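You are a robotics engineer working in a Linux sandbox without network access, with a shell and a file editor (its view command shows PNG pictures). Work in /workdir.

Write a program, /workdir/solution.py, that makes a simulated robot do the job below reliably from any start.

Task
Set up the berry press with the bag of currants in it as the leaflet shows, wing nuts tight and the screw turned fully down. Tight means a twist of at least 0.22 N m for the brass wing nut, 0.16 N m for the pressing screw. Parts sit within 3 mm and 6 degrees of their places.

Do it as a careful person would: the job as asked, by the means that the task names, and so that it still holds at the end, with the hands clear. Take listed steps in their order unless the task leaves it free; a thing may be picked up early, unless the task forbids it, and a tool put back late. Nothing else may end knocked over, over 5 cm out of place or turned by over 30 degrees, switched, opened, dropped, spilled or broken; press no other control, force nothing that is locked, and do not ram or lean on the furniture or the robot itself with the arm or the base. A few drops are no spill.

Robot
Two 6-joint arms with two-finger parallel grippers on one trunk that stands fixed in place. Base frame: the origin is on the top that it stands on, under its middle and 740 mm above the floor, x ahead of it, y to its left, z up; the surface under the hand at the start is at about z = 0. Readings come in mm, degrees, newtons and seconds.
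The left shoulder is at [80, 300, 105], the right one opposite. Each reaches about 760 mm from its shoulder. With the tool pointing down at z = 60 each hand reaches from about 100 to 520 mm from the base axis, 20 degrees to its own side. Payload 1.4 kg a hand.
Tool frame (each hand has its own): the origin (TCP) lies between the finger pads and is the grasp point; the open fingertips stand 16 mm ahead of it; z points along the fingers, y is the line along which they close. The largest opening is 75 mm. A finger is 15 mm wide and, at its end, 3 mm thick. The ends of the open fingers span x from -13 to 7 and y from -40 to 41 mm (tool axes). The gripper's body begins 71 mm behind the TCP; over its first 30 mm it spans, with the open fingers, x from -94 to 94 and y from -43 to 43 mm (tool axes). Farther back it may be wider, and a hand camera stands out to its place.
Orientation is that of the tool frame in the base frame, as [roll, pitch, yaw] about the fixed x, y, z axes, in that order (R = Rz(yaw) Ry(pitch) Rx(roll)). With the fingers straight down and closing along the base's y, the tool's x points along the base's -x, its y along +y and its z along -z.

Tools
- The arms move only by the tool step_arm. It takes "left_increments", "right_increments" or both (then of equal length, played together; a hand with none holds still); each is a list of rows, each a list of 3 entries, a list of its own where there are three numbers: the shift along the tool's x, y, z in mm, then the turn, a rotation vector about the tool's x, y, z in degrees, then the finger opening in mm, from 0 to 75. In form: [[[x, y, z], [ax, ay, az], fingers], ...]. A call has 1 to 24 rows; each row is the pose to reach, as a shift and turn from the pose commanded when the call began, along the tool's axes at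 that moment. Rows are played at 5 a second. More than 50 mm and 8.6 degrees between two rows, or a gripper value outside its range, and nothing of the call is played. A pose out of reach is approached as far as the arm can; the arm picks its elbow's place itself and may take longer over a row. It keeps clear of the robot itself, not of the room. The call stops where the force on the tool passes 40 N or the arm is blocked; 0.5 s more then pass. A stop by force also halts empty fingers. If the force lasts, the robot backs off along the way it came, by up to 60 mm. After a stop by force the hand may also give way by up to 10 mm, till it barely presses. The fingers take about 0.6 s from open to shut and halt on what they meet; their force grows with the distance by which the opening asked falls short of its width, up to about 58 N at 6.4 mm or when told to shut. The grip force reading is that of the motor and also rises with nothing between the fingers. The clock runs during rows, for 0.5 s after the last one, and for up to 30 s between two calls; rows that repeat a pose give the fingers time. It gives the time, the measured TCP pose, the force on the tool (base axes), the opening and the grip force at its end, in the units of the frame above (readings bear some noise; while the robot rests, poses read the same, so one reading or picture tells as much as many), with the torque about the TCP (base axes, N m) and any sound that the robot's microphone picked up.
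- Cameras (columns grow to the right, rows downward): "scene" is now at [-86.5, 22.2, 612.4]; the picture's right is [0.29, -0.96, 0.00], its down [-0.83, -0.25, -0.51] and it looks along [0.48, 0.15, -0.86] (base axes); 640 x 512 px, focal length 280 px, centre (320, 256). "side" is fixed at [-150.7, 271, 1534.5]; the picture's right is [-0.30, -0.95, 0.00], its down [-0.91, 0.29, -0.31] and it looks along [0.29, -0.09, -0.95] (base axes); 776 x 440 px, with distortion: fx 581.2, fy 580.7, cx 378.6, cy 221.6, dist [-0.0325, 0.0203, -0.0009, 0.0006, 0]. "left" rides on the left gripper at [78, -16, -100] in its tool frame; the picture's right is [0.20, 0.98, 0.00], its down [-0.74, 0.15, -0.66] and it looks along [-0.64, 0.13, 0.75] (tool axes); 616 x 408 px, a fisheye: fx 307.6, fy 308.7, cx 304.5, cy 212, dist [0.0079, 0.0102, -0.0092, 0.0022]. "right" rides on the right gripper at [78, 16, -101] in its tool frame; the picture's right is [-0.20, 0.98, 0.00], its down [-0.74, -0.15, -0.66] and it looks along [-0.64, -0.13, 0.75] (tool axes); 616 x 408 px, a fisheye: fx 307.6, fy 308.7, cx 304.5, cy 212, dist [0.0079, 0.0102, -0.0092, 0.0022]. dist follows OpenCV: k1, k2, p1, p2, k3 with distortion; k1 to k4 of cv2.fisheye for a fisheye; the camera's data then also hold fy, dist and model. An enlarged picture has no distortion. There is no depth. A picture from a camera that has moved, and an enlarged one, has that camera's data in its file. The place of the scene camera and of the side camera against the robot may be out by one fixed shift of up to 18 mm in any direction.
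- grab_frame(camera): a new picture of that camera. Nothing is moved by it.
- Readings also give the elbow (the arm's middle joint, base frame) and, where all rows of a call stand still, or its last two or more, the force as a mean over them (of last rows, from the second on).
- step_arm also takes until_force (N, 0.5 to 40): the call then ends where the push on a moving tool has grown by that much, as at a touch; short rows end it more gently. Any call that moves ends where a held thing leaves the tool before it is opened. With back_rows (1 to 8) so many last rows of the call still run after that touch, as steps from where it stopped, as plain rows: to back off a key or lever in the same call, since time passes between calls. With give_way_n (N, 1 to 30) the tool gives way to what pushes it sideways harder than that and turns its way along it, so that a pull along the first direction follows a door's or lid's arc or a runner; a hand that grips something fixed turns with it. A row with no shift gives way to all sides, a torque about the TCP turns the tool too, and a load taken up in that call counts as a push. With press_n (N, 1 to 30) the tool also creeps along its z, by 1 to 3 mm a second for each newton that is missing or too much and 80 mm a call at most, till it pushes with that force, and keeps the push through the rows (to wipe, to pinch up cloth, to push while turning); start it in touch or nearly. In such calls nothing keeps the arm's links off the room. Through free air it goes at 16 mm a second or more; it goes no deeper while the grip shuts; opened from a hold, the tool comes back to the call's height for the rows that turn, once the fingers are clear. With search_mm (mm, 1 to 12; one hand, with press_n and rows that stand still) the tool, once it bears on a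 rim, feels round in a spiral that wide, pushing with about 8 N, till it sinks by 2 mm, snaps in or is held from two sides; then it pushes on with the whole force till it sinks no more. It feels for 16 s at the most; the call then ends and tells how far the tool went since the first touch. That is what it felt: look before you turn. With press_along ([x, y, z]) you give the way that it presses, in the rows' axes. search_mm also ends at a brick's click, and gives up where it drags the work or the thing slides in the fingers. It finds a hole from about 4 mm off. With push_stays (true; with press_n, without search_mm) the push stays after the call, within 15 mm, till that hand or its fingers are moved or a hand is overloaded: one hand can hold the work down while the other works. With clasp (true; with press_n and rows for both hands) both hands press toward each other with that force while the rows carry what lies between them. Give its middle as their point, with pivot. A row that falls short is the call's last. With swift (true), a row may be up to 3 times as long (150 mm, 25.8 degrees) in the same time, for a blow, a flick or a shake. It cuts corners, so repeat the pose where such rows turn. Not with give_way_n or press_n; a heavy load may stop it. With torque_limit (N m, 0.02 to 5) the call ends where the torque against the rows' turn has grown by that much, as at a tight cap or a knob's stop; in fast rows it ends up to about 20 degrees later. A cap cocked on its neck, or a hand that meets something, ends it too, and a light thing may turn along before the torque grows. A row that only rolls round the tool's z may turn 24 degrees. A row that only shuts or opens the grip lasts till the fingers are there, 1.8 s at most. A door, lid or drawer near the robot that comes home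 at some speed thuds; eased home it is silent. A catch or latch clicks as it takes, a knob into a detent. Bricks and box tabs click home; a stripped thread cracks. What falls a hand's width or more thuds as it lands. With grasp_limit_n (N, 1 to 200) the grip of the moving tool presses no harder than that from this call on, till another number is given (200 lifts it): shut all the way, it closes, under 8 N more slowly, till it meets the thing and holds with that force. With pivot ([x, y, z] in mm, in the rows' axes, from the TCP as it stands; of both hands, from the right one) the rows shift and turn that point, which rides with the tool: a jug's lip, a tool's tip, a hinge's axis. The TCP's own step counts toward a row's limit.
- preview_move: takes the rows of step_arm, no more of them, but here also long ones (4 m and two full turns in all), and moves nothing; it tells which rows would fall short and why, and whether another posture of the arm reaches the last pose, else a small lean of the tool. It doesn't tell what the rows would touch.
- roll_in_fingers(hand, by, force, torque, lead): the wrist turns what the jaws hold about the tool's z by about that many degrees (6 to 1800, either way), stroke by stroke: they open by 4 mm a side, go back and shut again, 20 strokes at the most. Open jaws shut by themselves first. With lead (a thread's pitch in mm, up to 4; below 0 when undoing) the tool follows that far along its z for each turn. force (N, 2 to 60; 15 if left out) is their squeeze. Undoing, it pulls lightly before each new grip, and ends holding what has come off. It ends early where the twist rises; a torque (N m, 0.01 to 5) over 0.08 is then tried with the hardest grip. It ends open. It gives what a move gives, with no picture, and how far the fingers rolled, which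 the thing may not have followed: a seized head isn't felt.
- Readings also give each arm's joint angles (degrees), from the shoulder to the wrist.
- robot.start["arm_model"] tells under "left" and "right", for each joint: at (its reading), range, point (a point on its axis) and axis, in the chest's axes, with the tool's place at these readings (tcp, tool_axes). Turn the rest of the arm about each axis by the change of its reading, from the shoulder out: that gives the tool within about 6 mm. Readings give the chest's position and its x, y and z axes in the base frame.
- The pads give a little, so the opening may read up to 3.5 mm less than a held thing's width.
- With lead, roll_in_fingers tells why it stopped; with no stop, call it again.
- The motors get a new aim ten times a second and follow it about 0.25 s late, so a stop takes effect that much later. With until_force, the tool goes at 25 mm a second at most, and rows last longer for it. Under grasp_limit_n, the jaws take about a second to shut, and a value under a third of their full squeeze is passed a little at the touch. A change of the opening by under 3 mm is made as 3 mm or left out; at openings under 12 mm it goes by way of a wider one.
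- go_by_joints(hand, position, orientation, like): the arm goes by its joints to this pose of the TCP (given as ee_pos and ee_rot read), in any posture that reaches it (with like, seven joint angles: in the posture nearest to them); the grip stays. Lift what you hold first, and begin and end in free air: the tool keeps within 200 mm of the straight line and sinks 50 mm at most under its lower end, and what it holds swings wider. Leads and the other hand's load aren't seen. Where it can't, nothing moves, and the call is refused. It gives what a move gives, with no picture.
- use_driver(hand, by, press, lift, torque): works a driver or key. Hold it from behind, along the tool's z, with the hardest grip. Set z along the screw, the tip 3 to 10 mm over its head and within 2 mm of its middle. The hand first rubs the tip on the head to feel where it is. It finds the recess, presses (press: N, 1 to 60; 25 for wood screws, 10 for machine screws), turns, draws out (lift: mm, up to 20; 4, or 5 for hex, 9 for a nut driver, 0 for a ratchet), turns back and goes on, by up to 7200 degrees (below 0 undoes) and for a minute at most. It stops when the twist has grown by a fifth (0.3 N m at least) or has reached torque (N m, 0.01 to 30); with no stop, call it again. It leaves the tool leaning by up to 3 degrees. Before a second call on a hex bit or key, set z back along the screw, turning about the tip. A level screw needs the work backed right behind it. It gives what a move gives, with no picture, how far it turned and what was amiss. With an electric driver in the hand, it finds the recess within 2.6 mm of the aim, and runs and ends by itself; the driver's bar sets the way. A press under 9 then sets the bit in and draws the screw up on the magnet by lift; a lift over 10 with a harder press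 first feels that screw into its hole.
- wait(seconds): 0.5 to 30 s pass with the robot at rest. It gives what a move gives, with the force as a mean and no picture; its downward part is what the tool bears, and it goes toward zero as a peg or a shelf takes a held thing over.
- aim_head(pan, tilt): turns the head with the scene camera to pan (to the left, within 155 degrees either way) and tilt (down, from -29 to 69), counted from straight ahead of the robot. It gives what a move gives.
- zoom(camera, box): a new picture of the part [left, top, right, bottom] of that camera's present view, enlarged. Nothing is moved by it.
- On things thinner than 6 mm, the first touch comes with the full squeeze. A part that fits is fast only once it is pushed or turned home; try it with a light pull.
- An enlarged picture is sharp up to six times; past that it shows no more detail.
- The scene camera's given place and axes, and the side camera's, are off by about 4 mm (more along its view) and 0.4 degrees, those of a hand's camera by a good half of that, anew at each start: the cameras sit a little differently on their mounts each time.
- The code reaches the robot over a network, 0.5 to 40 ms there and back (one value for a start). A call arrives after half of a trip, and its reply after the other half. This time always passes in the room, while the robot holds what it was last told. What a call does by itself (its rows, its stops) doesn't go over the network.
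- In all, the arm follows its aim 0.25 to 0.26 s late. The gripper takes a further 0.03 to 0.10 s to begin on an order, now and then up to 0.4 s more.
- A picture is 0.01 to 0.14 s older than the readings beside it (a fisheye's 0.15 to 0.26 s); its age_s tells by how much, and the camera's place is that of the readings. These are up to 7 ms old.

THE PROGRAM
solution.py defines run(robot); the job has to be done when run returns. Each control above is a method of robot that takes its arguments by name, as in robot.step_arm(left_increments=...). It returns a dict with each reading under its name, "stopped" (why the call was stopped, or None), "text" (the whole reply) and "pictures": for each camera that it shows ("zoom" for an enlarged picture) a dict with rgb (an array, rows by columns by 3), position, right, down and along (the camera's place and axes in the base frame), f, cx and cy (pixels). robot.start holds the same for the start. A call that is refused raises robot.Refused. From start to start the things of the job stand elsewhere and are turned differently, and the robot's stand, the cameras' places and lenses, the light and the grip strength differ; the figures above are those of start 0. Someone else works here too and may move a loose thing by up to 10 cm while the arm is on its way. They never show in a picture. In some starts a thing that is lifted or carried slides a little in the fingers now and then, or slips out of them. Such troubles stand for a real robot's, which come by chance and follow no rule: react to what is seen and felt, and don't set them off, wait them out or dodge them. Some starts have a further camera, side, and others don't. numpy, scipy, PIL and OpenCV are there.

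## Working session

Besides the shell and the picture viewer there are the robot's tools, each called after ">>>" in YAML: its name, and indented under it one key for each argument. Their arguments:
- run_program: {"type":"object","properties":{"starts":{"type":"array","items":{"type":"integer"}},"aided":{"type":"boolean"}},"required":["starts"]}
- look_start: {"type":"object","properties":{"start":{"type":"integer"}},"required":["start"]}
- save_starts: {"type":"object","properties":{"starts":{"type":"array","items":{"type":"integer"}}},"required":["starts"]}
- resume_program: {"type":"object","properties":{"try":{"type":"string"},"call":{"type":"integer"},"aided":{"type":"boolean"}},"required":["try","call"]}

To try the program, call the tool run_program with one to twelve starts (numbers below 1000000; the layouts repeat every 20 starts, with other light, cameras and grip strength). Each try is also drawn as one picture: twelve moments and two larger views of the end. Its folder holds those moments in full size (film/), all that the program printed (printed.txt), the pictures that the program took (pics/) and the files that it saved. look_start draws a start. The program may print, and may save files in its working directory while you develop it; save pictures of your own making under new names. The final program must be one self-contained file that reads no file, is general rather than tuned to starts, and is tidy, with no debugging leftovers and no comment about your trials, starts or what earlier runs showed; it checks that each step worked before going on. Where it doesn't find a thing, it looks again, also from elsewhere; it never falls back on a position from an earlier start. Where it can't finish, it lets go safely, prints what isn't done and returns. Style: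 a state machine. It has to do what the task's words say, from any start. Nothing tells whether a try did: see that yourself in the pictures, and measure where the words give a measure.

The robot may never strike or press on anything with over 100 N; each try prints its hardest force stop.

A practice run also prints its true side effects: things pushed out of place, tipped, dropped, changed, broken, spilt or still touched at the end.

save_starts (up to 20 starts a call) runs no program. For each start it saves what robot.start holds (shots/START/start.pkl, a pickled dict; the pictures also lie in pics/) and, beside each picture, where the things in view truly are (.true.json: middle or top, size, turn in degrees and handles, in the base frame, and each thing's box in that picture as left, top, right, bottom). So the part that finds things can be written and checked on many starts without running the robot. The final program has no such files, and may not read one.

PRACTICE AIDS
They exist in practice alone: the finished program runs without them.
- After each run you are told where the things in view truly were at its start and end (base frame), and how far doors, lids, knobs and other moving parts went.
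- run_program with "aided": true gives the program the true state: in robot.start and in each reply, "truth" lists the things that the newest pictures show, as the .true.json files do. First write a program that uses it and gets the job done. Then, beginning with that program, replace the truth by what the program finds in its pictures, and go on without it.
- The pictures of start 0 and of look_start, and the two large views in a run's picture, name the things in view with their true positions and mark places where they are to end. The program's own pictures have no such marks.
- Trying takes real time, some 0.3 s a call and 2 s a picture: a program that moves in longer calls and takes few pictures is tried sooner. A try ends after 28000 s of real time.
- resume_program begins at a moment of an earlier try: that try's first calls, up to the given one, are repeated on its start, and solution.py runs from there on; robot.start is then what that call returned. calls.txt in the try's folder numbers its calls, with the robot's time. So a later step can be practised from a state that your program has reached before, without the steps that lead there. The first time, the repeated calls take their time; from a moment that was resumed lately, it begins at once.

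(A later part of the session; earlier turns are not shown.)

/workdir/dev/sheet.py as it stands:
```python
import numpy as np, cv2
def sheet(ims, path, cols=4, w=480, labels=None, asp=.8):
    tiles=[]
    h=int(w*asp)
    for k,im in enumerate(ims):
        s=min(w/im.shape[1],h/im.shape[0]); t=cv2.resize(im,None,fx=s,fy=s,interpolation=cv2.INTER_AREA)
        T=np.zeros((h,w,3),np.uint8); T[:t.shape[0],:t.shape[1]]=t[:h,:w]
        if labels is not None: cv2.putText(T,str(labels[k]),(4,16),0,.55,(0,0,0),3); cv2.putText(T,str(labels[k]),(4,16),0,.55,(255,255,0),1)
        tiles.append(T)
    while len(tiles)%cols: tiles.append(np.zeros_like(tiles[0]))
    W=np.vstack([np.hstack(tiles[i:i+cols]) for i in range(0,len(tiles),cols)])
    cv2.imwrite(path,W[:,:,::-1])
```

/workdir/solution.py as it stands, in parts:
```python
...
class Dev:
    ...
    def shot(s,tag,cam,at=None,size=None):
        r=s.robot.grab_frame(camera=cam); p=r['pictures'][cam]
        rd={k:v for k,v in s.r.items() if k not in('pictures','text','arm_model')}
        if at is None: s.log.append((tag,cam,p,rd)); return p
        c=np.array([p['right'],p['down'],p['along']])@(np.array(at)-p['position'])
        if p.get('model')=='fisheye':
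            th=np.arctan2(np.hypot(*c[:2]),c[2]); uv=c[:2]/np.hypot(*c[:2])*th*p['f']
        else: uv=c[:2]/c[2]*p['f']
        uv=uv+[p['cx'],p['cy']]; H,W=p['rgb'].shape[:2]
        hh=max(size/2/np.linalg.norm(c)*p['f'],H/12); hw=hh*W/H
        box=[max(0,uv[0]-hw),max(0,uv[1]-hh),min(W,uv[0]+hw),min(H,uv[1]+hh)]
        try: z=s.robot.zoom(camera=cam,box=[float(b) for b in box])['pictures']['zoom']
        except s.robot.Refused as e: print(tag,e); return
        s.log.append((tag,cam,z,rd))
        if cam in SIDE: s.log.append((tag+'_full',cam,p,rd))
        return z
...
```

View /workdir/m.png

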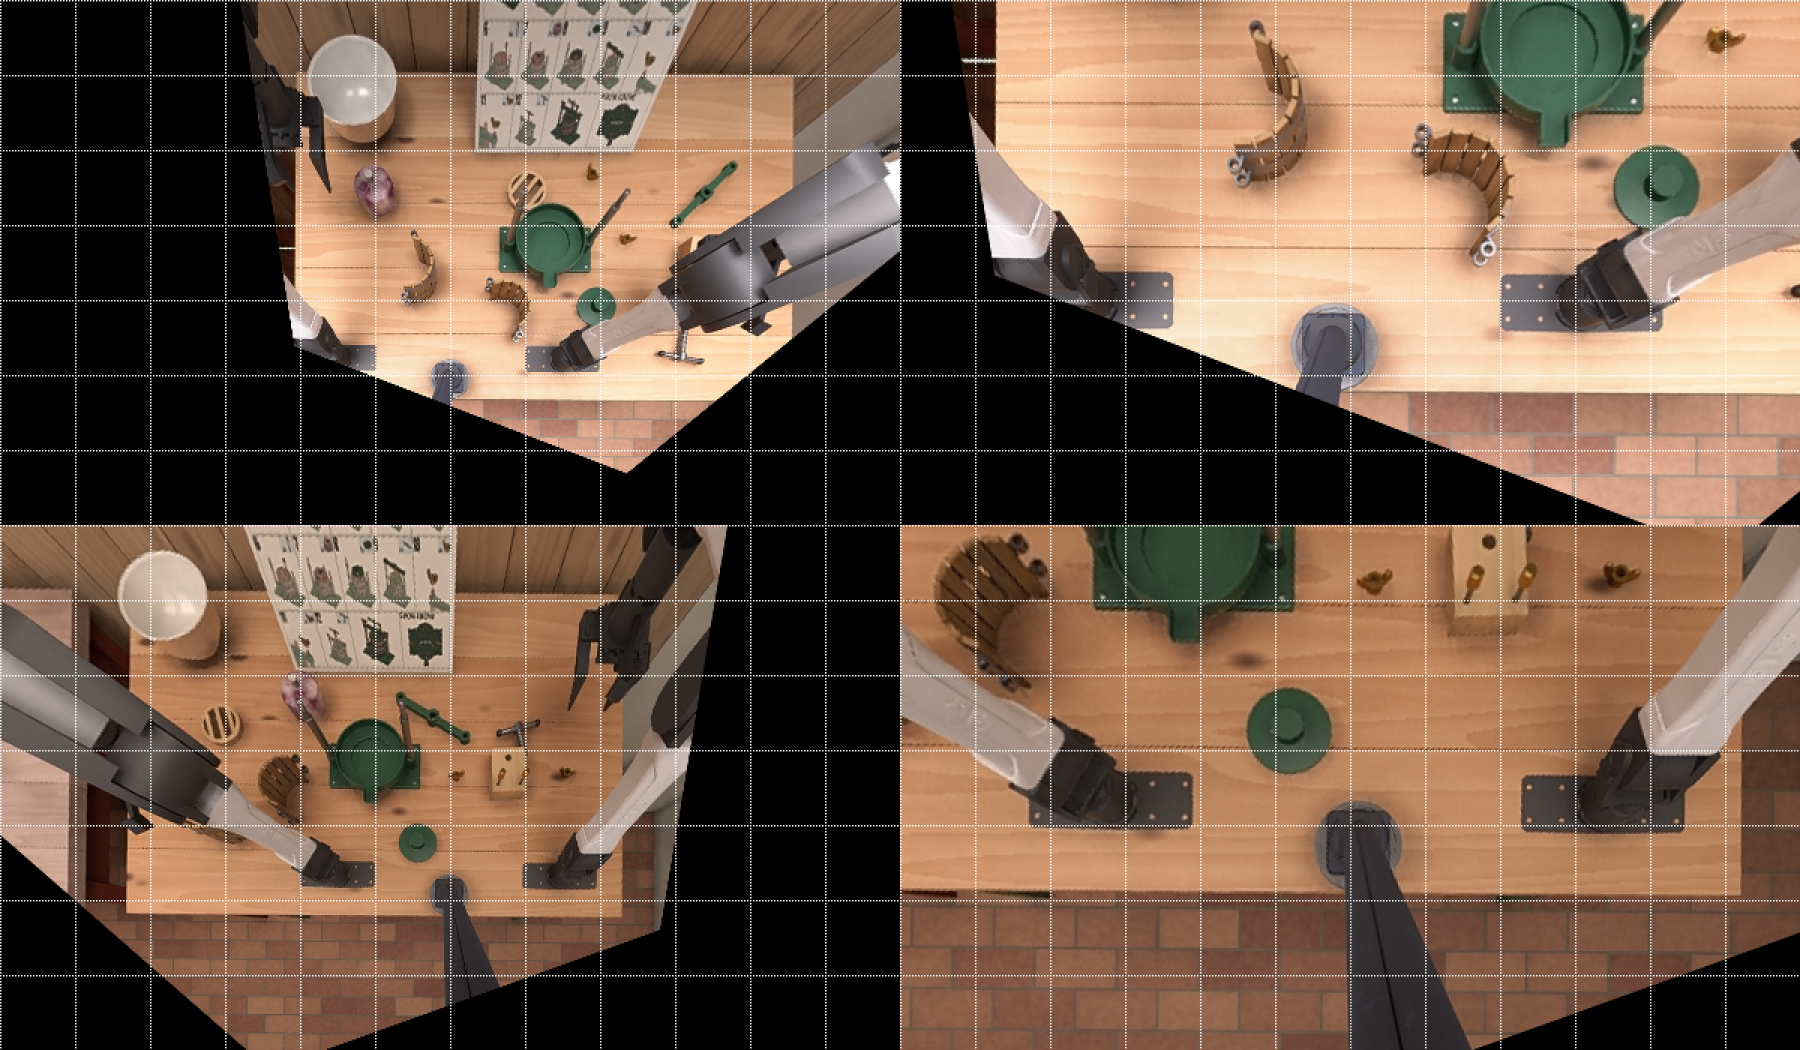

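```bash
mkdir -p /workdir/dev/src; cd /workdir/dev/src
cat > a_geometry.py <<'E'
"""Set up the berry press with its bag of currants, in the order of the leaflet.

The things are found by matching models of their edges to the cameras' pictures. One Kalman
filter holds their places together with the errors of both arms and of the cameras. A planner
picks the hand, the grasp and the way, and a state machine works through the leaflet and checks
each step before it goes on. Lengths are in mm and angles in degrees.
"""
import itertools
from dataclasses import dataclass
from functools import cache, cached_property

import cv2
import numpy as np
from scipy.spatial import ConvexHull, cKDTree
from scipy.spatial.transform import Rotation

# ---------------------------------------------------------------------------------- poses

X, Y, Z = range(3)
HERE = np.eye(4)


def shift(x=0.0, y=0.0, z=0.0):
    x, y, z = np.broadcast_arrays(x, y, z)
    pose = np.zeros(x.shape + (4, 4)) + HERE
    pose[..., :3, 3] = np.stack([x, y, z], -1)
    return pose


def turn(axis, degrees):
    angle = np.radians(degrees)
    pose = np.zeros(np.shape(angle) + (4, 4)) + HERE
    i, j = (axis + 1) % 3, (axis + 2) % 3
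    pose[..., i, i] = pose[..., j, j] = np.cos(angle)
    pose[..., j, i] = np.sin(angle)
    pose[..., i, j] = -pose[..., j, i]
    return pose


def twist(vector):
    """The pose of six numbers: a shift and a rotation vector."""
    vector = np.asarray(vector, float)
    pose = shift(vector[..., 0], vector[..., 1], vector[..., 2])
    rotation = Rotation.from_rotvec(np.radians(vector[..., 3:]).reshape(-1, 3))
    pose[..., :3, :3] = rotation.as_matrix().reshape(vector.shape[:-1] + (3, 3))
    return pose


def untwist(pose):
    rotation = Rotation.from_matrix(pose[..., :3, :3].reshape(-1, 3, 3)).as_rotvec()
    return np.concatenate([pose[..., :3, 3], np.degrees(rotation).reshape(pose.shape[:-2] + (3,))], -1)


def inv(pose):
    result = np.zeros(pose.shape) + HERE
    result[..., :3, :3] = pose[..., :3, :3].swapaxes(-1, -2)
    result[..., :3, 3:] = -result[..., :3, :3] @ pose[..., :3, 3:]
    return result


def apply(pose, points):
    return np.asarray(points, float) @ pose[..., :3, :3].swapaxes(-1, -2) + pose[..., None, :3, 3]


def norm(vectors):
    return np.linalg.norm(vectors, axis=-1)


def wrap(angle, period=360):
    return (angle + period / 2) % period - period / 2


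def yaw_of(pose):
    return np.degrees(np.arctan2(pose[..., 1, 0], pose[..., 0, 0]))


def tilt_of(pose):
    return np.degrees(np.arccos(np.clip(pose[..., 2, 2], -1, 1)))


# ---------------------------------------------------------------------------------- the arms

SIDE = {"left": 1, "right": -1}
LOWEST = np.array([-148, -88, 2, -88, -88, -118.0])
HIGHEST = np.array([148, 118, 175, 88, 88, 118.0])
UPPER_ARM, FOREARM, FOREARM_RISE, WRIST = 264, 245, 60, 74
DOWN = turn(Y, 180)
FLANGE_TO_TOOL = shift(-44, 0, -166.3) @ DOWN
FINGERTIP = 15.5
JOINT_AXES = (Z, Y, Y, Y, X, Z)
LINK_WEIGHTS = ((1, 12.8, (0, 0, 132)), (2, 9.8, (122, 0, 55)), (3, 4.5, (20, 0, -60)),
                (4, 3.4, (0, 0, -10)), (5, 6.9, (0, 0, -70)))


def shoulder(hand):
    return shift(60, 300 * SIDE[hand], 105)


def links(base, joints):
    """The frames of the six links and of the tool."""
    offsets = (HERE, shift(20), shift(z=UPPER_ARM), shift(FOREARM, 0, FOREARM_RISE), shift(z=-WRIST), HERE)
    frames, frame = [], base
    for i, zero in enumerate((0, 0, 90, 90, 0, 0)):
        frame = frame @ offsets[i] @ turn(JOINT_AXES[i], joints[..., i] - zero)
        frames.append(frame)
    return frames + [frame @ FLANGE_TO_TOOL]


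def solve(base, tool):
    """The joint angles that put the tool at a pose; NaN where it is too far."""
    flange = inv(base) @ tool @ inv(FLANGE_TO_TOOL)
    wrist = flange[..., :3, 3]
    swing = np.degrees(np.arctan2(wrist[..., 1], wrist[..., 0]))
    rest = turn(Z, -swing) @ flange
    pitch = np.arctan2(rest[..., 0, 2], rest[..., 2, 2])
    out = norm(wrist[..., :2]) - 20 + WRIST * np.sin(pitch)
    up = wrist[..., 2] + WRIST * np.cos(pitch)
    forearm = np.hypot(FOREARM, FOREARM_RISE)
    cosine = (out ** 2 + up ** 2 - UPPER_ARM ** 2 - forearm ** 2) / (2 * UPPER_ARM * forearm)
    bend = np.arccos(np.where(abs(cosine) < 1, cosine, np.nan))
    lift = np.degrees(np.arctan2(out, up) - np.arctan2(forearm * np.sin(bend), UPPER_ARM + forearm * np.cos(bend)))
    elbow = np.degrees(bend + np.arctan2(FOREARM_RISE, FOREARM))
    return np.stack([swing, lift, elbow, np.degrees(pitch) + 180 - lift - elbow,
                     -np.degrees(np.arcsin(np.clip(rest[..., 1, 2], -1, 1))),
                     np.degrees(np.arctan2(rest[..., 1, 0], rest[..., 1, 1]))], -1)


def joint_room(joints):
    """Degrees left to the nearest joint limit, an all but straight elbow counting as one."""
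    room = np.minimum((np.minimum(joints - LOWEST, HIGHEST - joints)).min(-1), joints[..., 2] - 30)
    return np.nan_to_num(room, nan=-90)


def gravity_torques(joints):
    frames = links(HERE, joints)
    torques = np.zeros(joints.shape)
    for link, weight, centre in LINK_WEIGHTS:
        point = apply(frames[link], [centre])[..., 0, :]
        for j in range(1, min(link, 4) + 1):
            lever, axis = point - frames[j][..., :3, 3], frames[j][..., :3, JOINT_AXES[j]]
            torques[..., j] += weight / 1000 * (axis[..., 1] * lever[..., 0] - axis[..., 0] * lever[..., 1])
    return torques


def camera_mount(hand):
    return np.array([78.0, -16 * SIDE[hand], -100])


@cache
def arm_balls(hand, gap):
    """Balls that cover an arm: for each link, rows of x, y, z and radius."""
    def chain(start, end, count):
        return np.linspace(start, end, count)

    tool = [chain((-44, 0, -166, 34), (-44, 0, -100, 34), 4), chain((-30, 0, -125, 10), (*camera_mount(hand), 10), 8),
            [(*camera_mount(hand), 19)]]
    tool += [chain((x, -36, -80, 15), (x, 36, -80, 15), 5) for x in (-80, -56, -32, -8)]
    for side in (1, -1):
        for z, back, radius, count in ((13.5, -5, 2, 4), (8, -9, 2.5, 4), (1, -14, 3.5, 4), (-8, -20, 5, 4),
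                                       (-20, -30, 7, 4), (-35, -42, 9.5, 4), (-52, -52, 12, 4), (-68, -62, 14, 4)):
            y = side * (gap / 2 + radius)
            tool.append(chain((10 - radius, y, z, radius), (back, y, z, radius), count))
    return {0: chain((0, 0, -70, 48), (10, 0, 0, 52), 3), 1: chain((0, 0, 40, 44), (0, 0, UPPER_ARM, 48), 7),
            2: chain((20, 0, 50, 44), (FOREARM, 0, FOREARM_RISE, 42), 7),
            3: np.array([(0, 0, -40, 42), (55, 0, -70, 38), (55, 0, -35, 38)]), 6: np.vstack(tool)}


def balls_at(hand, gap, frames, first_link=0):
    """The centres and radii of an arm's balls, the tool's coming last."""
    balls = {link: rows for link, rows in arm_balls(hand, round(gap)).items() if link >= first_link}
    centres = np.concatenate([apply(frames[link], rows[:, :3]) for link, rows in balls.items()], -2)
    return centres, np.concatenate([rows[:, 3] for rows in balls.values()])

E
cat > b_shapes.py <<'E'

# ---------------------------------------------------------------------------------- shapes


def lathe(profile, pose=HERE, sides=24, arc=None):
    """A solid turned about z from a profile of (radius, z) corners, listed anticlockwise."""
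    profile = np.array(profile, float)
    count = len(profile)
    angles = np.radians(np.linspace(*arc, sides + 1) if arc else np.arange(sides) * 360 / sides)
    radii = np.maximum(profile[:, 0] * 2 / (1 + np.cos((angles[1] - angles[0]) / 2)), 1e-4)
    corners = np.stack([np.outer(np.cos(angles), radii), np.outer(np.sin(angles), radii),
                        np.tile(profile[:, 1], (len(angles), 1))], -1).reshape(-1, 3)
    faces = []
    for i, j in itertools.product(range(sides), range(count)):
        a, b, k = i * count, (i + 1) % len(angles) * count, (j + 1) % count
        faces += [(a + j, b + j, b + k), (a + j, b + k, a + k)]
    if arc:
        last = sides * count
        for j in range(1, count - 1):
            faces += [(0, j, j + 1), (last, last + j + 1, last + j)]
    return apply(pose, corners), np.array(faces)


def tube(inner, outer, bottom, top, pose=HERE, sides=24, arc=None):
    return lathe([(inner, bottom), (outer, bottom), (outer, top), (inner, top)], pose, sides, arc)


def hull(corners, pose=HERE):
    corners = np.array(corners, float)
    shell = ConvexHull(corners)
    faces = shell.simplices.copy()
    a, b, c = corners[faces].swapaxes(0, 1)
    inward = (np.cross(b - a, c - a) * shell.equations[:, :3]).sum(1) < 0
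    faces[inward] = faces[inward, ::-1]
    return apply(pose, corners), faces


def box(xs, ys, zs, pose=HERE):
    return hull(list(itertools.product(xs, ys, zs)), pose)


def ball(radius, pose):
    return lathe([(radius * np.sin(a), -radius * np.cos(a)) for a in np.linspace(0, np.pi, 10)], pose, 18)


class Shape:
    """A triangle mesh of solids, with the edges that can show in a picture."""

    def __init__(self, solids):
        starts = np.cumsum([0] + [len(corners) for corners, _ in solids])
        self.corners = np.vstack([corners for corners, _ in solids])
        faces = np.vstack([faces + start for (_, faces), start in zip(solids, starts)])
        a, b, c = self.corners[faces].swapaxes(0, 1)
        normals = np.cross(b - a, c - a)
        real = norm(normals) > 5e-3
        self.faces, self.areas = faces[real], norm(normals[real]) / 2
        self.normals = normals[real] / (2 * self.areas[:, None])
        self.centre = (self.corners.min(0) + self.corners.max(0)) / 2
        self.radius = norm(self.corners - self.centre).max()

    @cached_property
    def edges(self):
        """Rows of two corners, the two faces that meet there, and whether they meet sharply."""
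        meeting = {}
        for index, face in enumerate(self.faces.tolist()):
            for pair in itertools.combinations(sorted(face), 2):
                meeting.setdefault(pair, []).append(index)
        edges = np.array([(*pair, *faces) for pair, faces in meeting.items() if len(faces) == 2])
        cosine = (self.normals[edges[:, 2]] * self.normals[edges[:, 3]]).sum(1)
        return np.c_[edges, cosine < 0.85][cosine < 0.9995]

    @cache
    def cloud(self, spacing):
        """Points spread over the surface."""
        random = np.random.default_rng(0)
        count = int(6 * self.areas.sum() / spacing ** 2) + 50
        faces = self.faces[random.choice(len(self.faces), count, p=self.areas / self.areas.sum())]
        points = (self.corners[faces] * random.dirichlet((1, 1, 1), count)[..., None]).sum(1)
        return points[np.unique(np.round(points / spacing), axis=0, return_index=True)[1]]


POST_SPACING, POST_TOP, POST_SHOULDER = 100, 174.6, 142.3
TRAY_FLOOR, RECESS_FLOOR = 33.4, 27.9
LUG_SPACING, TOP_LUG = 71.7, 79.2
GRID_HEIGHT, HALF_HEIGHT, PIN_SHAFT, YOKE_EYE, YOKE_HUB = 16, 90, 62.6, 14, 18
HOLDER_TOP, HOLDER_FLOOR = 40, 6
PIN_HOLES, SCREW_HOLE = (shift(28, -38), shift(-28, -38)), shift(0, 29)
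BAR_HEIGHT = 77.1


def press_solids():
    solids = [box((-58.5, 58.5), (-121.2, 121.2), (0, 8.1)),
              lathe([(0, 26), (55, 26), (55, 30.9), (84.9, 30.9), (84.9, TRAY_FLOOR), (52.8, TRAY_FLOOR),
                     (52.8, RECESS_FLOOR), (0, RECESS_FLOOR)], sides=56),
              tube(82.9, 86.8, 30.7, 48.8, sides=52, arc=(-170.1, 170.1)),
              box((-115, -80), (-16.6, 16.6), (31, 33.3))]
    for side in (1, -1):
        solids += [box((-115, -82.9), (14.2 * side, 16.6 * side), (33.3, 45.7)),
                   lathe([(0, 8.1), (12.8, 8.1), (12.8, 39.7), (8.8, 39.7), (8.8, POST_SHOULDER), (5.8, POST_SHOULDER),
                          (5.8, POST_TOP), (0, POST_TOP)], shift(0, side * POST_SPACING))]
        solids += [tube(0, 3.3, 8, 9, shift(x, side * 108), 12) for x in (46, -46)]
    return solids


def grid_solids():
    slats = [box((x - 5.3, x + 5.3), (-length, length), (0.2, GRID_HEIGHT - 0.2))
             for x, length in ((0, 45), (29, 33.4), (-29, 33.4))]
    return [tube(42.7, 51.4, 0, GRID_HEIGHT, sides=48)] + slats


def half_solids():
    solids = [box((53, 59.4), (-9.6, 9.6), (0, HALF_HEIGHT), turn(Z, 22.26 * (k - 3.5))) for k in range(8)]
    for band in (24, 60.1):
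        solids.append(tube(60, 61.7, band, band + 19.1, sides=24, arc=(-88.8, 88.8)))
        for side, lug in ((-1, band - 0.2), (1, band + 10)):
            solids += [tube(5.2, 7.9, lug, lug + 9.1, shift(0, side * LUG_SPACING), 16),
                       box((5.9, 8.8), (side * 60, side * 69.7), (lug + 0.1, lug + 9))]
    return solids


def yoke_solids():
    solids = [tube(8.5, 16.9, 0, YOKE_HUB, sides=32)]
    for end in turn(Z, [0, 180]):
        solids += [tube(6.4, 13.9, 0, YOKE_EYE, end @ shift(0, POST_SPACING), 32),
                   box((-8.4, 8.4), (12.9, 90), (0.1, 13.5), end)]
    return solids


def nut_solids():
    wing = [(x, y, z) for x, z in ((9, 0.5), (20.9, 11.9), (20.5, 19.5), (15.3, 22), (9, 11.5)) for y in (-2.2, 2.2)]
    return [tube(6.1, 10.5, 0, 12)] + [hull(wing, end) for end in turn(Z, [0, 180])]


def screw_solids():
    return [lathe([(0, 0), (5.3, 0), (6.7, 1.4), (6.7, 68.1), (11.9, 68.1), (11.9, 86), (0, 86)]),
            tube(0, 5.9, -52.4, 52.4, shift(z=BAR_HEIGHT) @ turn(Y, 90)),
            ball(8.2, shift(52.4, 0, BAR_HEIGHT)), ball(8.2, shift(-52.4, 0, BAR_HEIGHT))]


def holder_solids():
    holes = [tube(0, radius, HOLDER_TOP - 0.2, HOLDER_TOP + 0.1, hole)
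             for radius, hole in ((8.5, SCREW_HOLE), (4.35, PIN_HOLES[0]), (4.35, PIN_HOLES[1]))]
    return [box((-41.7, 41.7), (-54.7, 54.7), (0, HOLDER_TOP))] + holes


def foot_solids():
    outline = [(sx * x, sy * y, z) for x, y in ((35.2, 93.5), (29, 99.7))
               for sx in (1, -1) for sy in (1, -1) for z in (-0.1, 0)]
    return [hull(outline)] + [tube(0, 2.8, -0.05, 0.05, shift(x, y), 12) for x in (20, -20) for y in (50, 90, -50, -90)]


@cache
def gripper_shape(gap):
    """The fingers and the gripper's body, a little larger than they are."""
    finger = [(12, -1, 18), (-9, -1, 18), (11, 5, 18), (-9, 5, 18), (11, 22, -42), (-55, 24, -42), (-64, -1, -45),
              (11, -1, -68), (11, 31, -68), (-70, 31, -68), (-70, -1, -68)]
    return Shape([hull((np.array(finger) + (0, gap / 2, 0)) * (1, side, 1)) for side in (1, -1)]
                 + [box((-90, 16), (-65, 65), (-100, -64))])


@dataclass(frozen=True, eq=False)
class Kind:
    """A sort of thing: its shape, colour, turn that leaves it the same (0: any) and ways to lie on the table."""
    shape: Shape
    colour: str
    period: int
    rests: tuple = (HERE,)


KINDS = {
    "press": Kind(Shape(press_solids()), "green", 360),
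    "grid": Kind(Shape(grid_solids()), None, 180),
    "half": Kind(Shape(half_solids()), "dark", 360),
    "pin": Kind(Shape([lathe([(0, 0), (3.5, 0), (3.5, PIN_SHAFT), (7.4, PIN_SHAFT), (7.4, 80.5), (6, 82), (0, 82)])]),
                None, 0, ()),
    "bag": Kind(Shape([lathe([(0, 0), (44.9, 0), (46, 10), (46, 47.8), (7.2, 55.8), (9.2, 73), (0, 73)], sides=48)]),
                "purple", 0),
    "disc": Kind(Shape([lathe([(0, 0), (51.4, 0), (51.4, 6.1), (17.8, 6.1), (17.8, 28), (0, 28)], sides=48)]),
                 "green", 0),
    "yoke": Kind(Shape(yoke_solids()), "green", 180),
    "nut": Kind(Shape(nut_solids()), "brass", 180),
    "screw": Kind(Shape(screw_solids()), "steel", 180, (shift(z=6.6) @ turn(X, 86),)),
    "holder": Kind(Shape(holder_solids()), None, 360),
    "foot": Kind(Shape(foot_solids()), "steel", 180),
    "leaflet": Kind(Shape([hull([(x, y, z) for x, z in ((0, 0), (3, 0), (140, 265), (143, 264)) for y in (-210, 210)])]),
                    "pale", 360),
    "basin": Kind(Shape([lathe([(0, 0), (75, 0), (105, 86), (100, 86), (71, 4), (0, 4)], sides=40)]), "pale", 0),
}
MAST = Shape([tube(0, 52, 0, 15), box((-25, 25), (-25, 25), (0, 560))])


def kind_of(name):
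    """Things are named by their kind, and with a number where there are two."""
    return KINDS[name.split()[0]]

E
cat > c_vision.py <<'E'

# ---------------------------------------------------------------------------------- pictures

EDGE_BINS = 8
EDGE_CONTRAST = 0.05


def edge_maps(image, spread):
    """For each direction of an edge's normal, how clearly such an edge lies near each pixel."""
    gx, gy = (cv2.Sobel(image, cv2.CV_32F, *order, scale=0.25) for order in ((1, 0), (0, 1)))
    xx, yy, xy = (cv2.transform(a * b, np.ones((1, 3))) for a, b in ((gx, gx), (gy, gy), (gx, gy)))
    power, angle = cv2.magnitude(xx - yy, 2 * xy), cv2.phase(xx - yy, 2 * xy)
    strength = power / (power + EDGE_CONTRAST ** 2)
    disc = cv2.getStructuringElement(cv2.MORPH_ELLIPSE, (2 * spread + 1,) * 2)
    maps = np.stack([cv2.GaussianBlur(cv2.dilate(
        strength * np.maximum(np.cos(angle - np.float32(2 * np.pi * k / EDGE_BINS)), 0) ** 2, disc), (0, 0), 0.6 * spread)
        for k in range(EDGE_BINS)])
    return maps - 0.5 * maps.mean(0)


def edge_bin(normals):
    return np.round(np.arctan2(normals[..., 1], normals[..., 0]) * EDGE_BINS / np.pi).astype(int) % EDGE_BINS


class Picture:
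    """A camera's picture. Points and poses given to it are in the camera's axes."""

    def __init__(self, data):
        self.rgb = data["rgb"]
        self.size = np.array(self.rgb.shape[1::-1])
        self.focal = np.array([data["f"], data.get("fy", data["f"])])
        self.centre = np.array([data["cx"], data["cy"]]) - 0.5
        self.fisheye = data["dist"] if data.get("model") == "fisheye" else None
        u, _, v = np.linalg.svd(np.array([data["right"], data["down"], data["along"]]).T)
        self.stated = shift(*data["position"])
        self.stated[:3, :3] = u @ v

    @cached_property
    def image(self):
        return cv2.GaussianBlur(np.sqrt(self.rgb.astype(np.float32) / 255), (0, 0), 0.7)

    @cached_property
    def edges(self):
        return edge_maps(self.image, 2)

    def project(self, points):
        if self.fisheye is None:
            return points[..., :2] / np.maximum(points[..., 2:], 1e-3) * self.focal + self.centre
        off_axis = norm(points[..., :2]) + 1e-9
        angle = np.arctan2(off_axis, points[..., 2])
        bent = angle * np.polyval([*self.fisheye[::-1], 1], np.minimum(angle ** 2, 2.5))
        return points[..., :2] * (bent / off_axis)[..., None] * self.focal + self.centre

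    def shows(self, pixels, border=5):
        return ((pixels > border) & (pixels < self.size - 1 - border)).all(-1)

    def motion(self, pose, points):
        """How far each point of a body moves in the picture with each number of the body's twist."""
        steps = apply(pose @ twist(np.eye(6) * 0.01), points)
        return np.moveaxis(self.project(steps) - self.project(apply(pose, points)), 0, -1) / 0.01

    def crossings(self, pixels, normals, reach):
        """Along each normal, the offsets of the edges that cross it and how clear they are."""
        offsets = np.arange(-reach - 2, reach + 3.0)
        profile = 0
        for aside in (-1.5, 0, 1.5):
            line = (pixels + aside * normals[:, ::-1] * (1, -1))[:, None] + normals[:, None] * offsets[:, None]
            profile = profile + cv2.remap(self.image, line.astype(np.float32), None, cv2.INTER_LINEAR,
                                          borderMode=cv2.BORDER_REPLICATE) / 3
        slope = norm(profile[:, 2:] - profile[:, :-2])
        before, at, after = slope[:, :-2], slope[:, 1:-1], slope[:, 2:]
        peak = (at > before) & (at >= after)
        return (offsets[2:-2] + peak * 0.5 * (before - after) / np.minimum(before - 2 * at + after, -1e-9),
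                peak * at ** 2 / (at ** 2 + EDGE_CONTRAST ** 2))


def hidden(points, bodies):
    """Which points the bodies, pairs of a shape and its pose, hide from an eye at the origin."""
    result = np.zeros(len(points), bool)
    ranges = norm(points)
    rays = (points / ranges[:, None]).astype(np.float32)
    for shape, pose in bodies:
        near = np.flatnonzero(~result & (norm(np.cross(rays, apply(pose, [shape.centre]))) < shape.radius))
        if not len(near):
            continue
        corners, normals = apply(pose, shape.corners), shape.normals @ pose[:3, :3].T
        heights = (corners[shape.faces[:, 0]] * normals).sum(1)
        facing = np.flatnonzero(heights < 0)
        a, b, c = corners[shape.faces[facing]].swapaxes(0, 1)
        ray, face = np.nonzero(np.logical_and.reduce(
            [rays[near] @ np.cross(u, v).T.astype(np.float32) <= 0 for u, v in ((a, b), (b, c), (c, a))]))
        ray, face = near[ray], facing[face]
        slant = np.minimum((rays[ray] * normals[face]).sum(1), -1e-9)
        behind = ranges[ray] - heights[face] / slant
        result[ray[(behind > 0.4) & (behind * -slant > 0.05)]] = True
    return result


def behind_balls(points, centres, radii):
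    ranges = norm(points)[:, None]
    along = points @ centres.T / ranges
    return ((norm(centres) ** 2 - along ** 2 < radii ** 2) & (along > 0) & (along < ranges)).any(1)


def outline(shape, pose, spacing):
    """Points of a body's creases and contours that an eye at the origin sees, and their tangents."""
    eye = inv(pose)[:3, 3]
    facing = ((eye - shape.corners[shape.faces[:, 0]]) * shape.normals).sum(1) > 0
    first, second = facing[shape.edges[:, 2]], facing[shape.edges[:, 3]]
    start, end = shape.corners[shape.edges[(first != second) | (first & (shape.edges[:, 4] > 0)), :2]].swapaxes(0, 1)
    rays = (start + end) / 2 - eye
    lengths = norm(np.cross(end - start, rays)) / norm(rays) + 1e-9
    total = np.r_[0, np.cumsum(lengths)]
    marks = np.arange(spacing / 2, total[-1], spacing)
    edge = np.searchsorted(total, marks) - 1
    tangents = (end - start)[edge]
    points = start[edge] + tangents * ((marks - total[edge]) / lengths[edge])[:, None]
    seen = ~hidden(apply(pose, points), [(shape, pose)])
    return points[seen], (tangents / norm(tangents)[:, None])[seen]


@dataclass
class Match:
    """A body's pose in a picture, the information on its twist, and the share of its edges that were found."""
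    pose: np.ndarray
    information: np.ndarray
    quality: float
    points: int


class Fit:
    """Fits a shape to a picture, near an expected pose with a given covariance of its twist."""

    def __init__(self, picture, shape, pose, covariance, covered):
        self.picture, self.shape, self.pose, self.covered = picture, shape, pose, covered
        self.covariance = covariance + 1e-6 * np.eye(6)
        distance = norm(apply(pose, [shape.centre]))[0]
        self.spacing = max(2.5 * distance / picture.focal[0], shape.radius / 45)

    def trace(self, pose):
        """The visible edge points, their pixels and their normals in the picture."""
        points, tangents = outline(self.shape, pose, self.spacing)
        seen = apply(pose, points)
        pixels = self.picture.project(seen)
        keep = self.picture.shows(pixels) & (seen[:, 2] > 15)
        keep[keep] = ~self.covered(seen[keep])
        along = self.picture.project(apply(pose, (points + 0.05 * tangents)[keep])) - pixels[keep]
        return points[keep], pixels[keep], along[:, ::-1] * (-1, 1) / (norm(along)[:, None] + 1e-12)

    def guesses(self):
        """The best twists on a lattice over the ways in which the body's picture is uncertain."""
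        points, pixels, normals = self.trace(self.pose)
        if len(points) < 12:
            return []
        some = slice(None, None, len(points) // 150 + 1)
        points, pixels, normals = points[some], pixels[some], normals[some]
        root = np.linalg.cholesky(self.covariance)
        motion = self.picture.motion(self.pose, points) @ root
        _, spreads, modes = np.linalg.svd(np.einsum("ni,nij->nj", normals, motion) / np.sqrt(len(points)), False)
        if spreads[0] < 1:
            return [np.zeros(6)]
        step = 1.5
        while np.prod(2 * np.round(3.2 * spreads / step) + 1) > 30000:
            step *= 1.15
        counts = np.round(3.2 * spreads / step)
        lattice = np.stack(np.meshgrid(*[np.arange(-n, n + 1) * step / s for n, s in zip(counts, spreads + 1e-9)]), -1)
        lattice = lattice.reshape(-1, 6)
        lattice = lattice[norm(lattice) < 4]
        moved = (lattice @ modes).astype(np.float32) @ motion.reshape(-1, 6).T.astype(np.float32)
        moved = np.clip(moved.reshape(len(lattice), -1, 2) + (pixels + 0.5).astype(np.float32), 0, self.picture.size - 1)
        moved = moved.astype(np.int32)
        scores = self.picture.edges[edge_bin(normals), moved[..., 1], moved[..., 0]].mean(1) - 0.003 * norm(lattice) ** 2
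        found, least = [], scores.max() - 0.06
        while len(found) < 3 and scores.max() > least:
            best = lattice[scores.argmax()]
            found.append(root @ (best @ modes))
            scores[norm((lattice - best) * spreads) < 2.5 * step] = -1
        return found

    def refine(self, guess):
        prior = np.linalg.inv(self.covariance)
        for widths in ((3, 2), (1.4, 1), (0.8, 0.8)):
            pose = self.pose @ twist(guess)
            points, pixels, normals = self.trace(pose)
            if len(points) < 12:
                return None
            slopes = np.einsum("ni,nij->nj", normals, self.picture.motion(pose, points))
            offsets, clarity = self.picture.crossings(pixels, normals, int(3 * widths[0] + 2))
            change = np.zeros(6)
            for width in np.repeat(widths, 4):
                misses = offsets - (slopes @ change)[:, None]
                votes = clarity * np.exp(-0.5 * (misses / width) ** 2)
                weights = 1 / (votes.sum(1) + 0.15) / max(width, 1) ** 2
                information = slopes.T @ (slopes * (weights * votes.sum(1))[:, None])
                pull = slopes.T @ (weights * (votes * misses).sum(1))
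                change += np.linalg.solve(information + prior, pull - prior @ (guess + change))
            guess = untwist(inv(self.pose) @ pose @ twist(change))
        unbiased = np.linalg.solve(information + 0.05 * np.eye(6), prior @ guess)
        quality = (clarity * (abs(misses) < 1.2)).max(1).mean()
        return Match(self.pose @ twist(guess + unbiased), information, quality, len(points))

    def best(self):
        matches = filter(None, map(self.refine, self.guesses()))
        return max(matches, key=lambda match: match.quality, default=None)

E
cat > d_belief.py <<'E'

# ---------------------------------------------------------------------------------- the belief

ON_TOP = np.array([1, 1, 0, 0, 0, 1])
ARM_WANDER = np.array([0.9, 0.9, 0.9, 0.25, 0.25, 0.25])


@dataclass
class Place:
    """A thing's pose is its parent's, then the pivot, an uncertain twist about it, and the remainder."""
    parent: str
    pivot: np.ndarray
    remainder: np.ndarray


class Belief:
    """A Kalman filter over the errors of the arms and cameras and the places of the things.

    Methods that take a state also take a stack of states, which gives their derivatives.
    """

    def __init__(self):
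        self.state, self.covariance = np.zeros(0), np.zeros((0, 0))
        self.slots, self.places, self.joints = {}, {}, {}
        self.define("head shift", [11, 11, 11])
        self.define("head mount", [3, 3, 5, 0.4, 0.4, 0.4])
        for hand in SIDE:
            self.define(hand + " base", [4, 4, 4, 0.8, 0.8, 0.8], [0, 0, -3, 0, -0.8, 0])
            self.define(hand + " zeros", [1.5, 1.5, 1.5, 2.2, 2.2, 2.2])
            self.define(hand + " sag", [0, 0.06, 0.06, 0.3, 0.5, 0], [0, 0.1, 0.07, 0.4, 0.7, 0])
            self.define(hand + " wander", ARM_WANDER)
            self.define(hand + " mount", [1.8, 1.8, 3.5, 0.25, 0.25, 0.25])

    def define(self, key, sigmas, mean=0):
        if key not in self.slots:
            self.slots[key] = slice(len(self.state), len(self.state) + len(sigmas))
            self.state, self.covariance = np.pad(self.state, (0, len(sigmas))), np.pad(self.covariance, (0, len(sigmas)))
        slot = self.slots[key]
        self.state[slot] = mean
        self.covariance[slot] = self.covariance[:, slot] = 0
        self.loosen(key, sigmas)

    def loosen(self, key, sigmas):
        self.covariance[self.slots[key], self.slots[key]] += np.diag(np.square(sigmas))

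    def value(self, key, state=None):
        return (self.state if state is None else state)[..., self.slots[key]]

    def moved(self, hand, joints):
        """Take an arm's new joint readings. What was known of its small errors fades as it moves."""
        travel = norm(joints - self.joints.get(hand, joints))
        self.joints[hand] = joints
        if travel > 0.02:
            kept, slot = np.exp(-(travel + 1.5) / 30), self.slots[hand + " wander"]
            self.state[slot] *= kept
            self.covariance[slot] *= kept
            self.covariance[:, slot] *= kept
            self.loosen(hand + " wander", ARM_WANDER * np.sqrt(1 - kept ** 2))

    def base(self, hand, state=None):
        return shoulder(hand) @ shift(z=-105) @ twist(self.value(hand + " base", state)) @ shift(z=105)

    def joint_errors(self, hand, joints, state=None):
        return self.value(hand + " zeros", state) + self.value(hand + " sag", state) * gravity_torques(joints)

    def frames(self, hand, joints=None, state=None):
        """Where an arm's links and tool truly are at these joint readings."""
        joints = self.joints[hand] if joints is None else joints
        frames = links(self.base(hand, state), joints + self.joint_errors(hand, joints, state))
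        return frames[:-1] + [frames[-1] @ twist(self.value(hand + " wander", state))]

    def joints_for(self, hand, tool):
        """The joint readings at which the tool truly is at a pose."""
        true = solve(self.base(hand), tool @ inv(twist(self.value(hand + " wander"))))
        return true - self.joint_errors(hand, true - self.joint_errors(hand, true))

    def pose(self, name, state=None):
        """The pose of a hand's tool or of a thing, in the base frame."""
        if name == "table":
            return HERE
        if name in SIDE:
            return self.frames(name, state=state)[-1]
        place = self.places[name]
        return self.pose(place.parent, state) @ place.pivot @ twist(self.value(name, state)) @ place.remainder

    def relative(self, name, other):
        return inv(self.pose(other)) @ self.pose(name)

    def eye(self, camera, picture, state=None):
        """The true pose of the camera that has just taken this picture."""
        if camera == "scene":
            error = shift(*np.moveaxis(self.value("head shift", state), -1, 0))
            return error @ picture.stated @ twist(self.value("head mount", state))
        mount = inv(links(shoulder(camera), self.joints[camera])[-1]) @ picture.stated
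        return self.pose(camera, state) @ mount @ twist(self.value(camera + " mount", state))

    def linearise(self, function):
        """A pose that depends on the state, and the derivative of its twist."""
        pose = function(self.state)
        varied = function(self.state + 1e-3 * np.eye(len(self.state)))
        return pose, untwist(inv(pose) @ varied).T / 1e-3

    def put(self, name, parent, pose, sigmas, about=None):
        """Start afresh with a thing at a pose on its parent, uncertain about a pivot in the parent's axes."""
        pivot = shift(*apply(pose, [kind_of(name).shape.centre])[0]) if about is None else about
        self.places[name] = Place(parent, pivot, inv(pivot) @ pose)
        self.define(name, sigmas)

    def hand_on(self, name, parent, pose, kept, sigmas, about=None):
        """Give a thing a new parent. The twist from this pose on it is kept in part, and else settles to zero."""
        pivot = shift(*pose[:3, 3]) if about is None else about
        place = Place(parent, pivot, inv(pivot) @ pose)

        def offset(state):
            return untwist(inv(self.pose(parent, state) @ pivot) @ self.pose(name, state) @ inv(place.remainder)) * kept

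        mean, slot = offset(self.state), self.slots[name]
        change = np.eye(len(self.state))
        change[slot] = (offset(self.state + 1e-3 * change) - mean).T / 1e-3
        self.state[slot], self.covariance = mean, change @ self.covariance @ change.T
        self.places[name] = place
        self.loosen(name, sigmas)

    def observe(self, slopes, miss, noise):
        gain = np.linalg.solve(slopes @ self.covariance @ slopes.T + noise, slopes @ self.covariance).T
        self.state = self.state + gain @ miss
        self.covariance = self.covariance - gain @ slopes @ self.covariance
        self.covariance = (self.covariance + self.covariance.T) / 2

E
cat > ../build.py <<'E'
import glob,sys
src=''.join(open(f).read() for f in sorted(glob.glob('/workdir/dev/src/*.py')))
open('/workdir/dev/sol.py','w').write(src)
if len(sys.argv)>1:
    extra=''.join('\n'+open('/workdir/dev/'+f).read() for f in sys.argv[1:] if f!='final')
    open('/workdir/solution.py','w').write(src+extra)
E
cd ..; python3 build.py; cat > t1.py <<'E'
from sol import *
import pickle,time
from sheet import sheet
def read_pose(r,h):
    T=shift(*r[h+'_ee_pos']); T[:3,:3]=Rotation.from_euler('xyz',r[h+'_ee_rot'],degrees=True).as_matrix(); return T
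ims=[]
for s in (0,3,5,12,7,1):
    st=pickle.load(open(f'../shots/{s}/start.pkl','rb')); pic=Picture(st['pictures']['scene']); im=cv2.resize(pic.rgb,None,fx=2,fy=2)
    for h in SIDE:
        q=solve(shoulder(h),read_pose(st,h)); c,r=balls_at(h,75,links(shoulder(h),q)); c=apply(inv(pic.stated),c)
        for p,rr,z in zip(pic.project(c),r,c[:,2]): cv2.circle(im,tuple((p*2).astype(int).tolist()),int(2*rr/z*pic.focal[0]),(0,255,255),1)
    import json
    for t in json.load(open(f'../shots/{s}/pics/000_scene.true.json'))['things']:
        for k,off in (('leaflet',-96),('basin',0)):
            if k in t['name']:
                T=inv(pic.stated)@shift(*t['centre'][:2])@turn(Z,t['yaw']+90)@shift(off); P,_=outline(KINDS[k].shape,T,5)
                for u,v in (pic.project(apply(T,P))*2).astype(int): cv2.circle(im,(int(u),int(v)),1,(255,0,0),-1)
    ims.append(im[:720])
sheet(ims[:4],'../m.png',2,960,None,720/1280)
E
python3 t1.py
```

```text
(no output)
```

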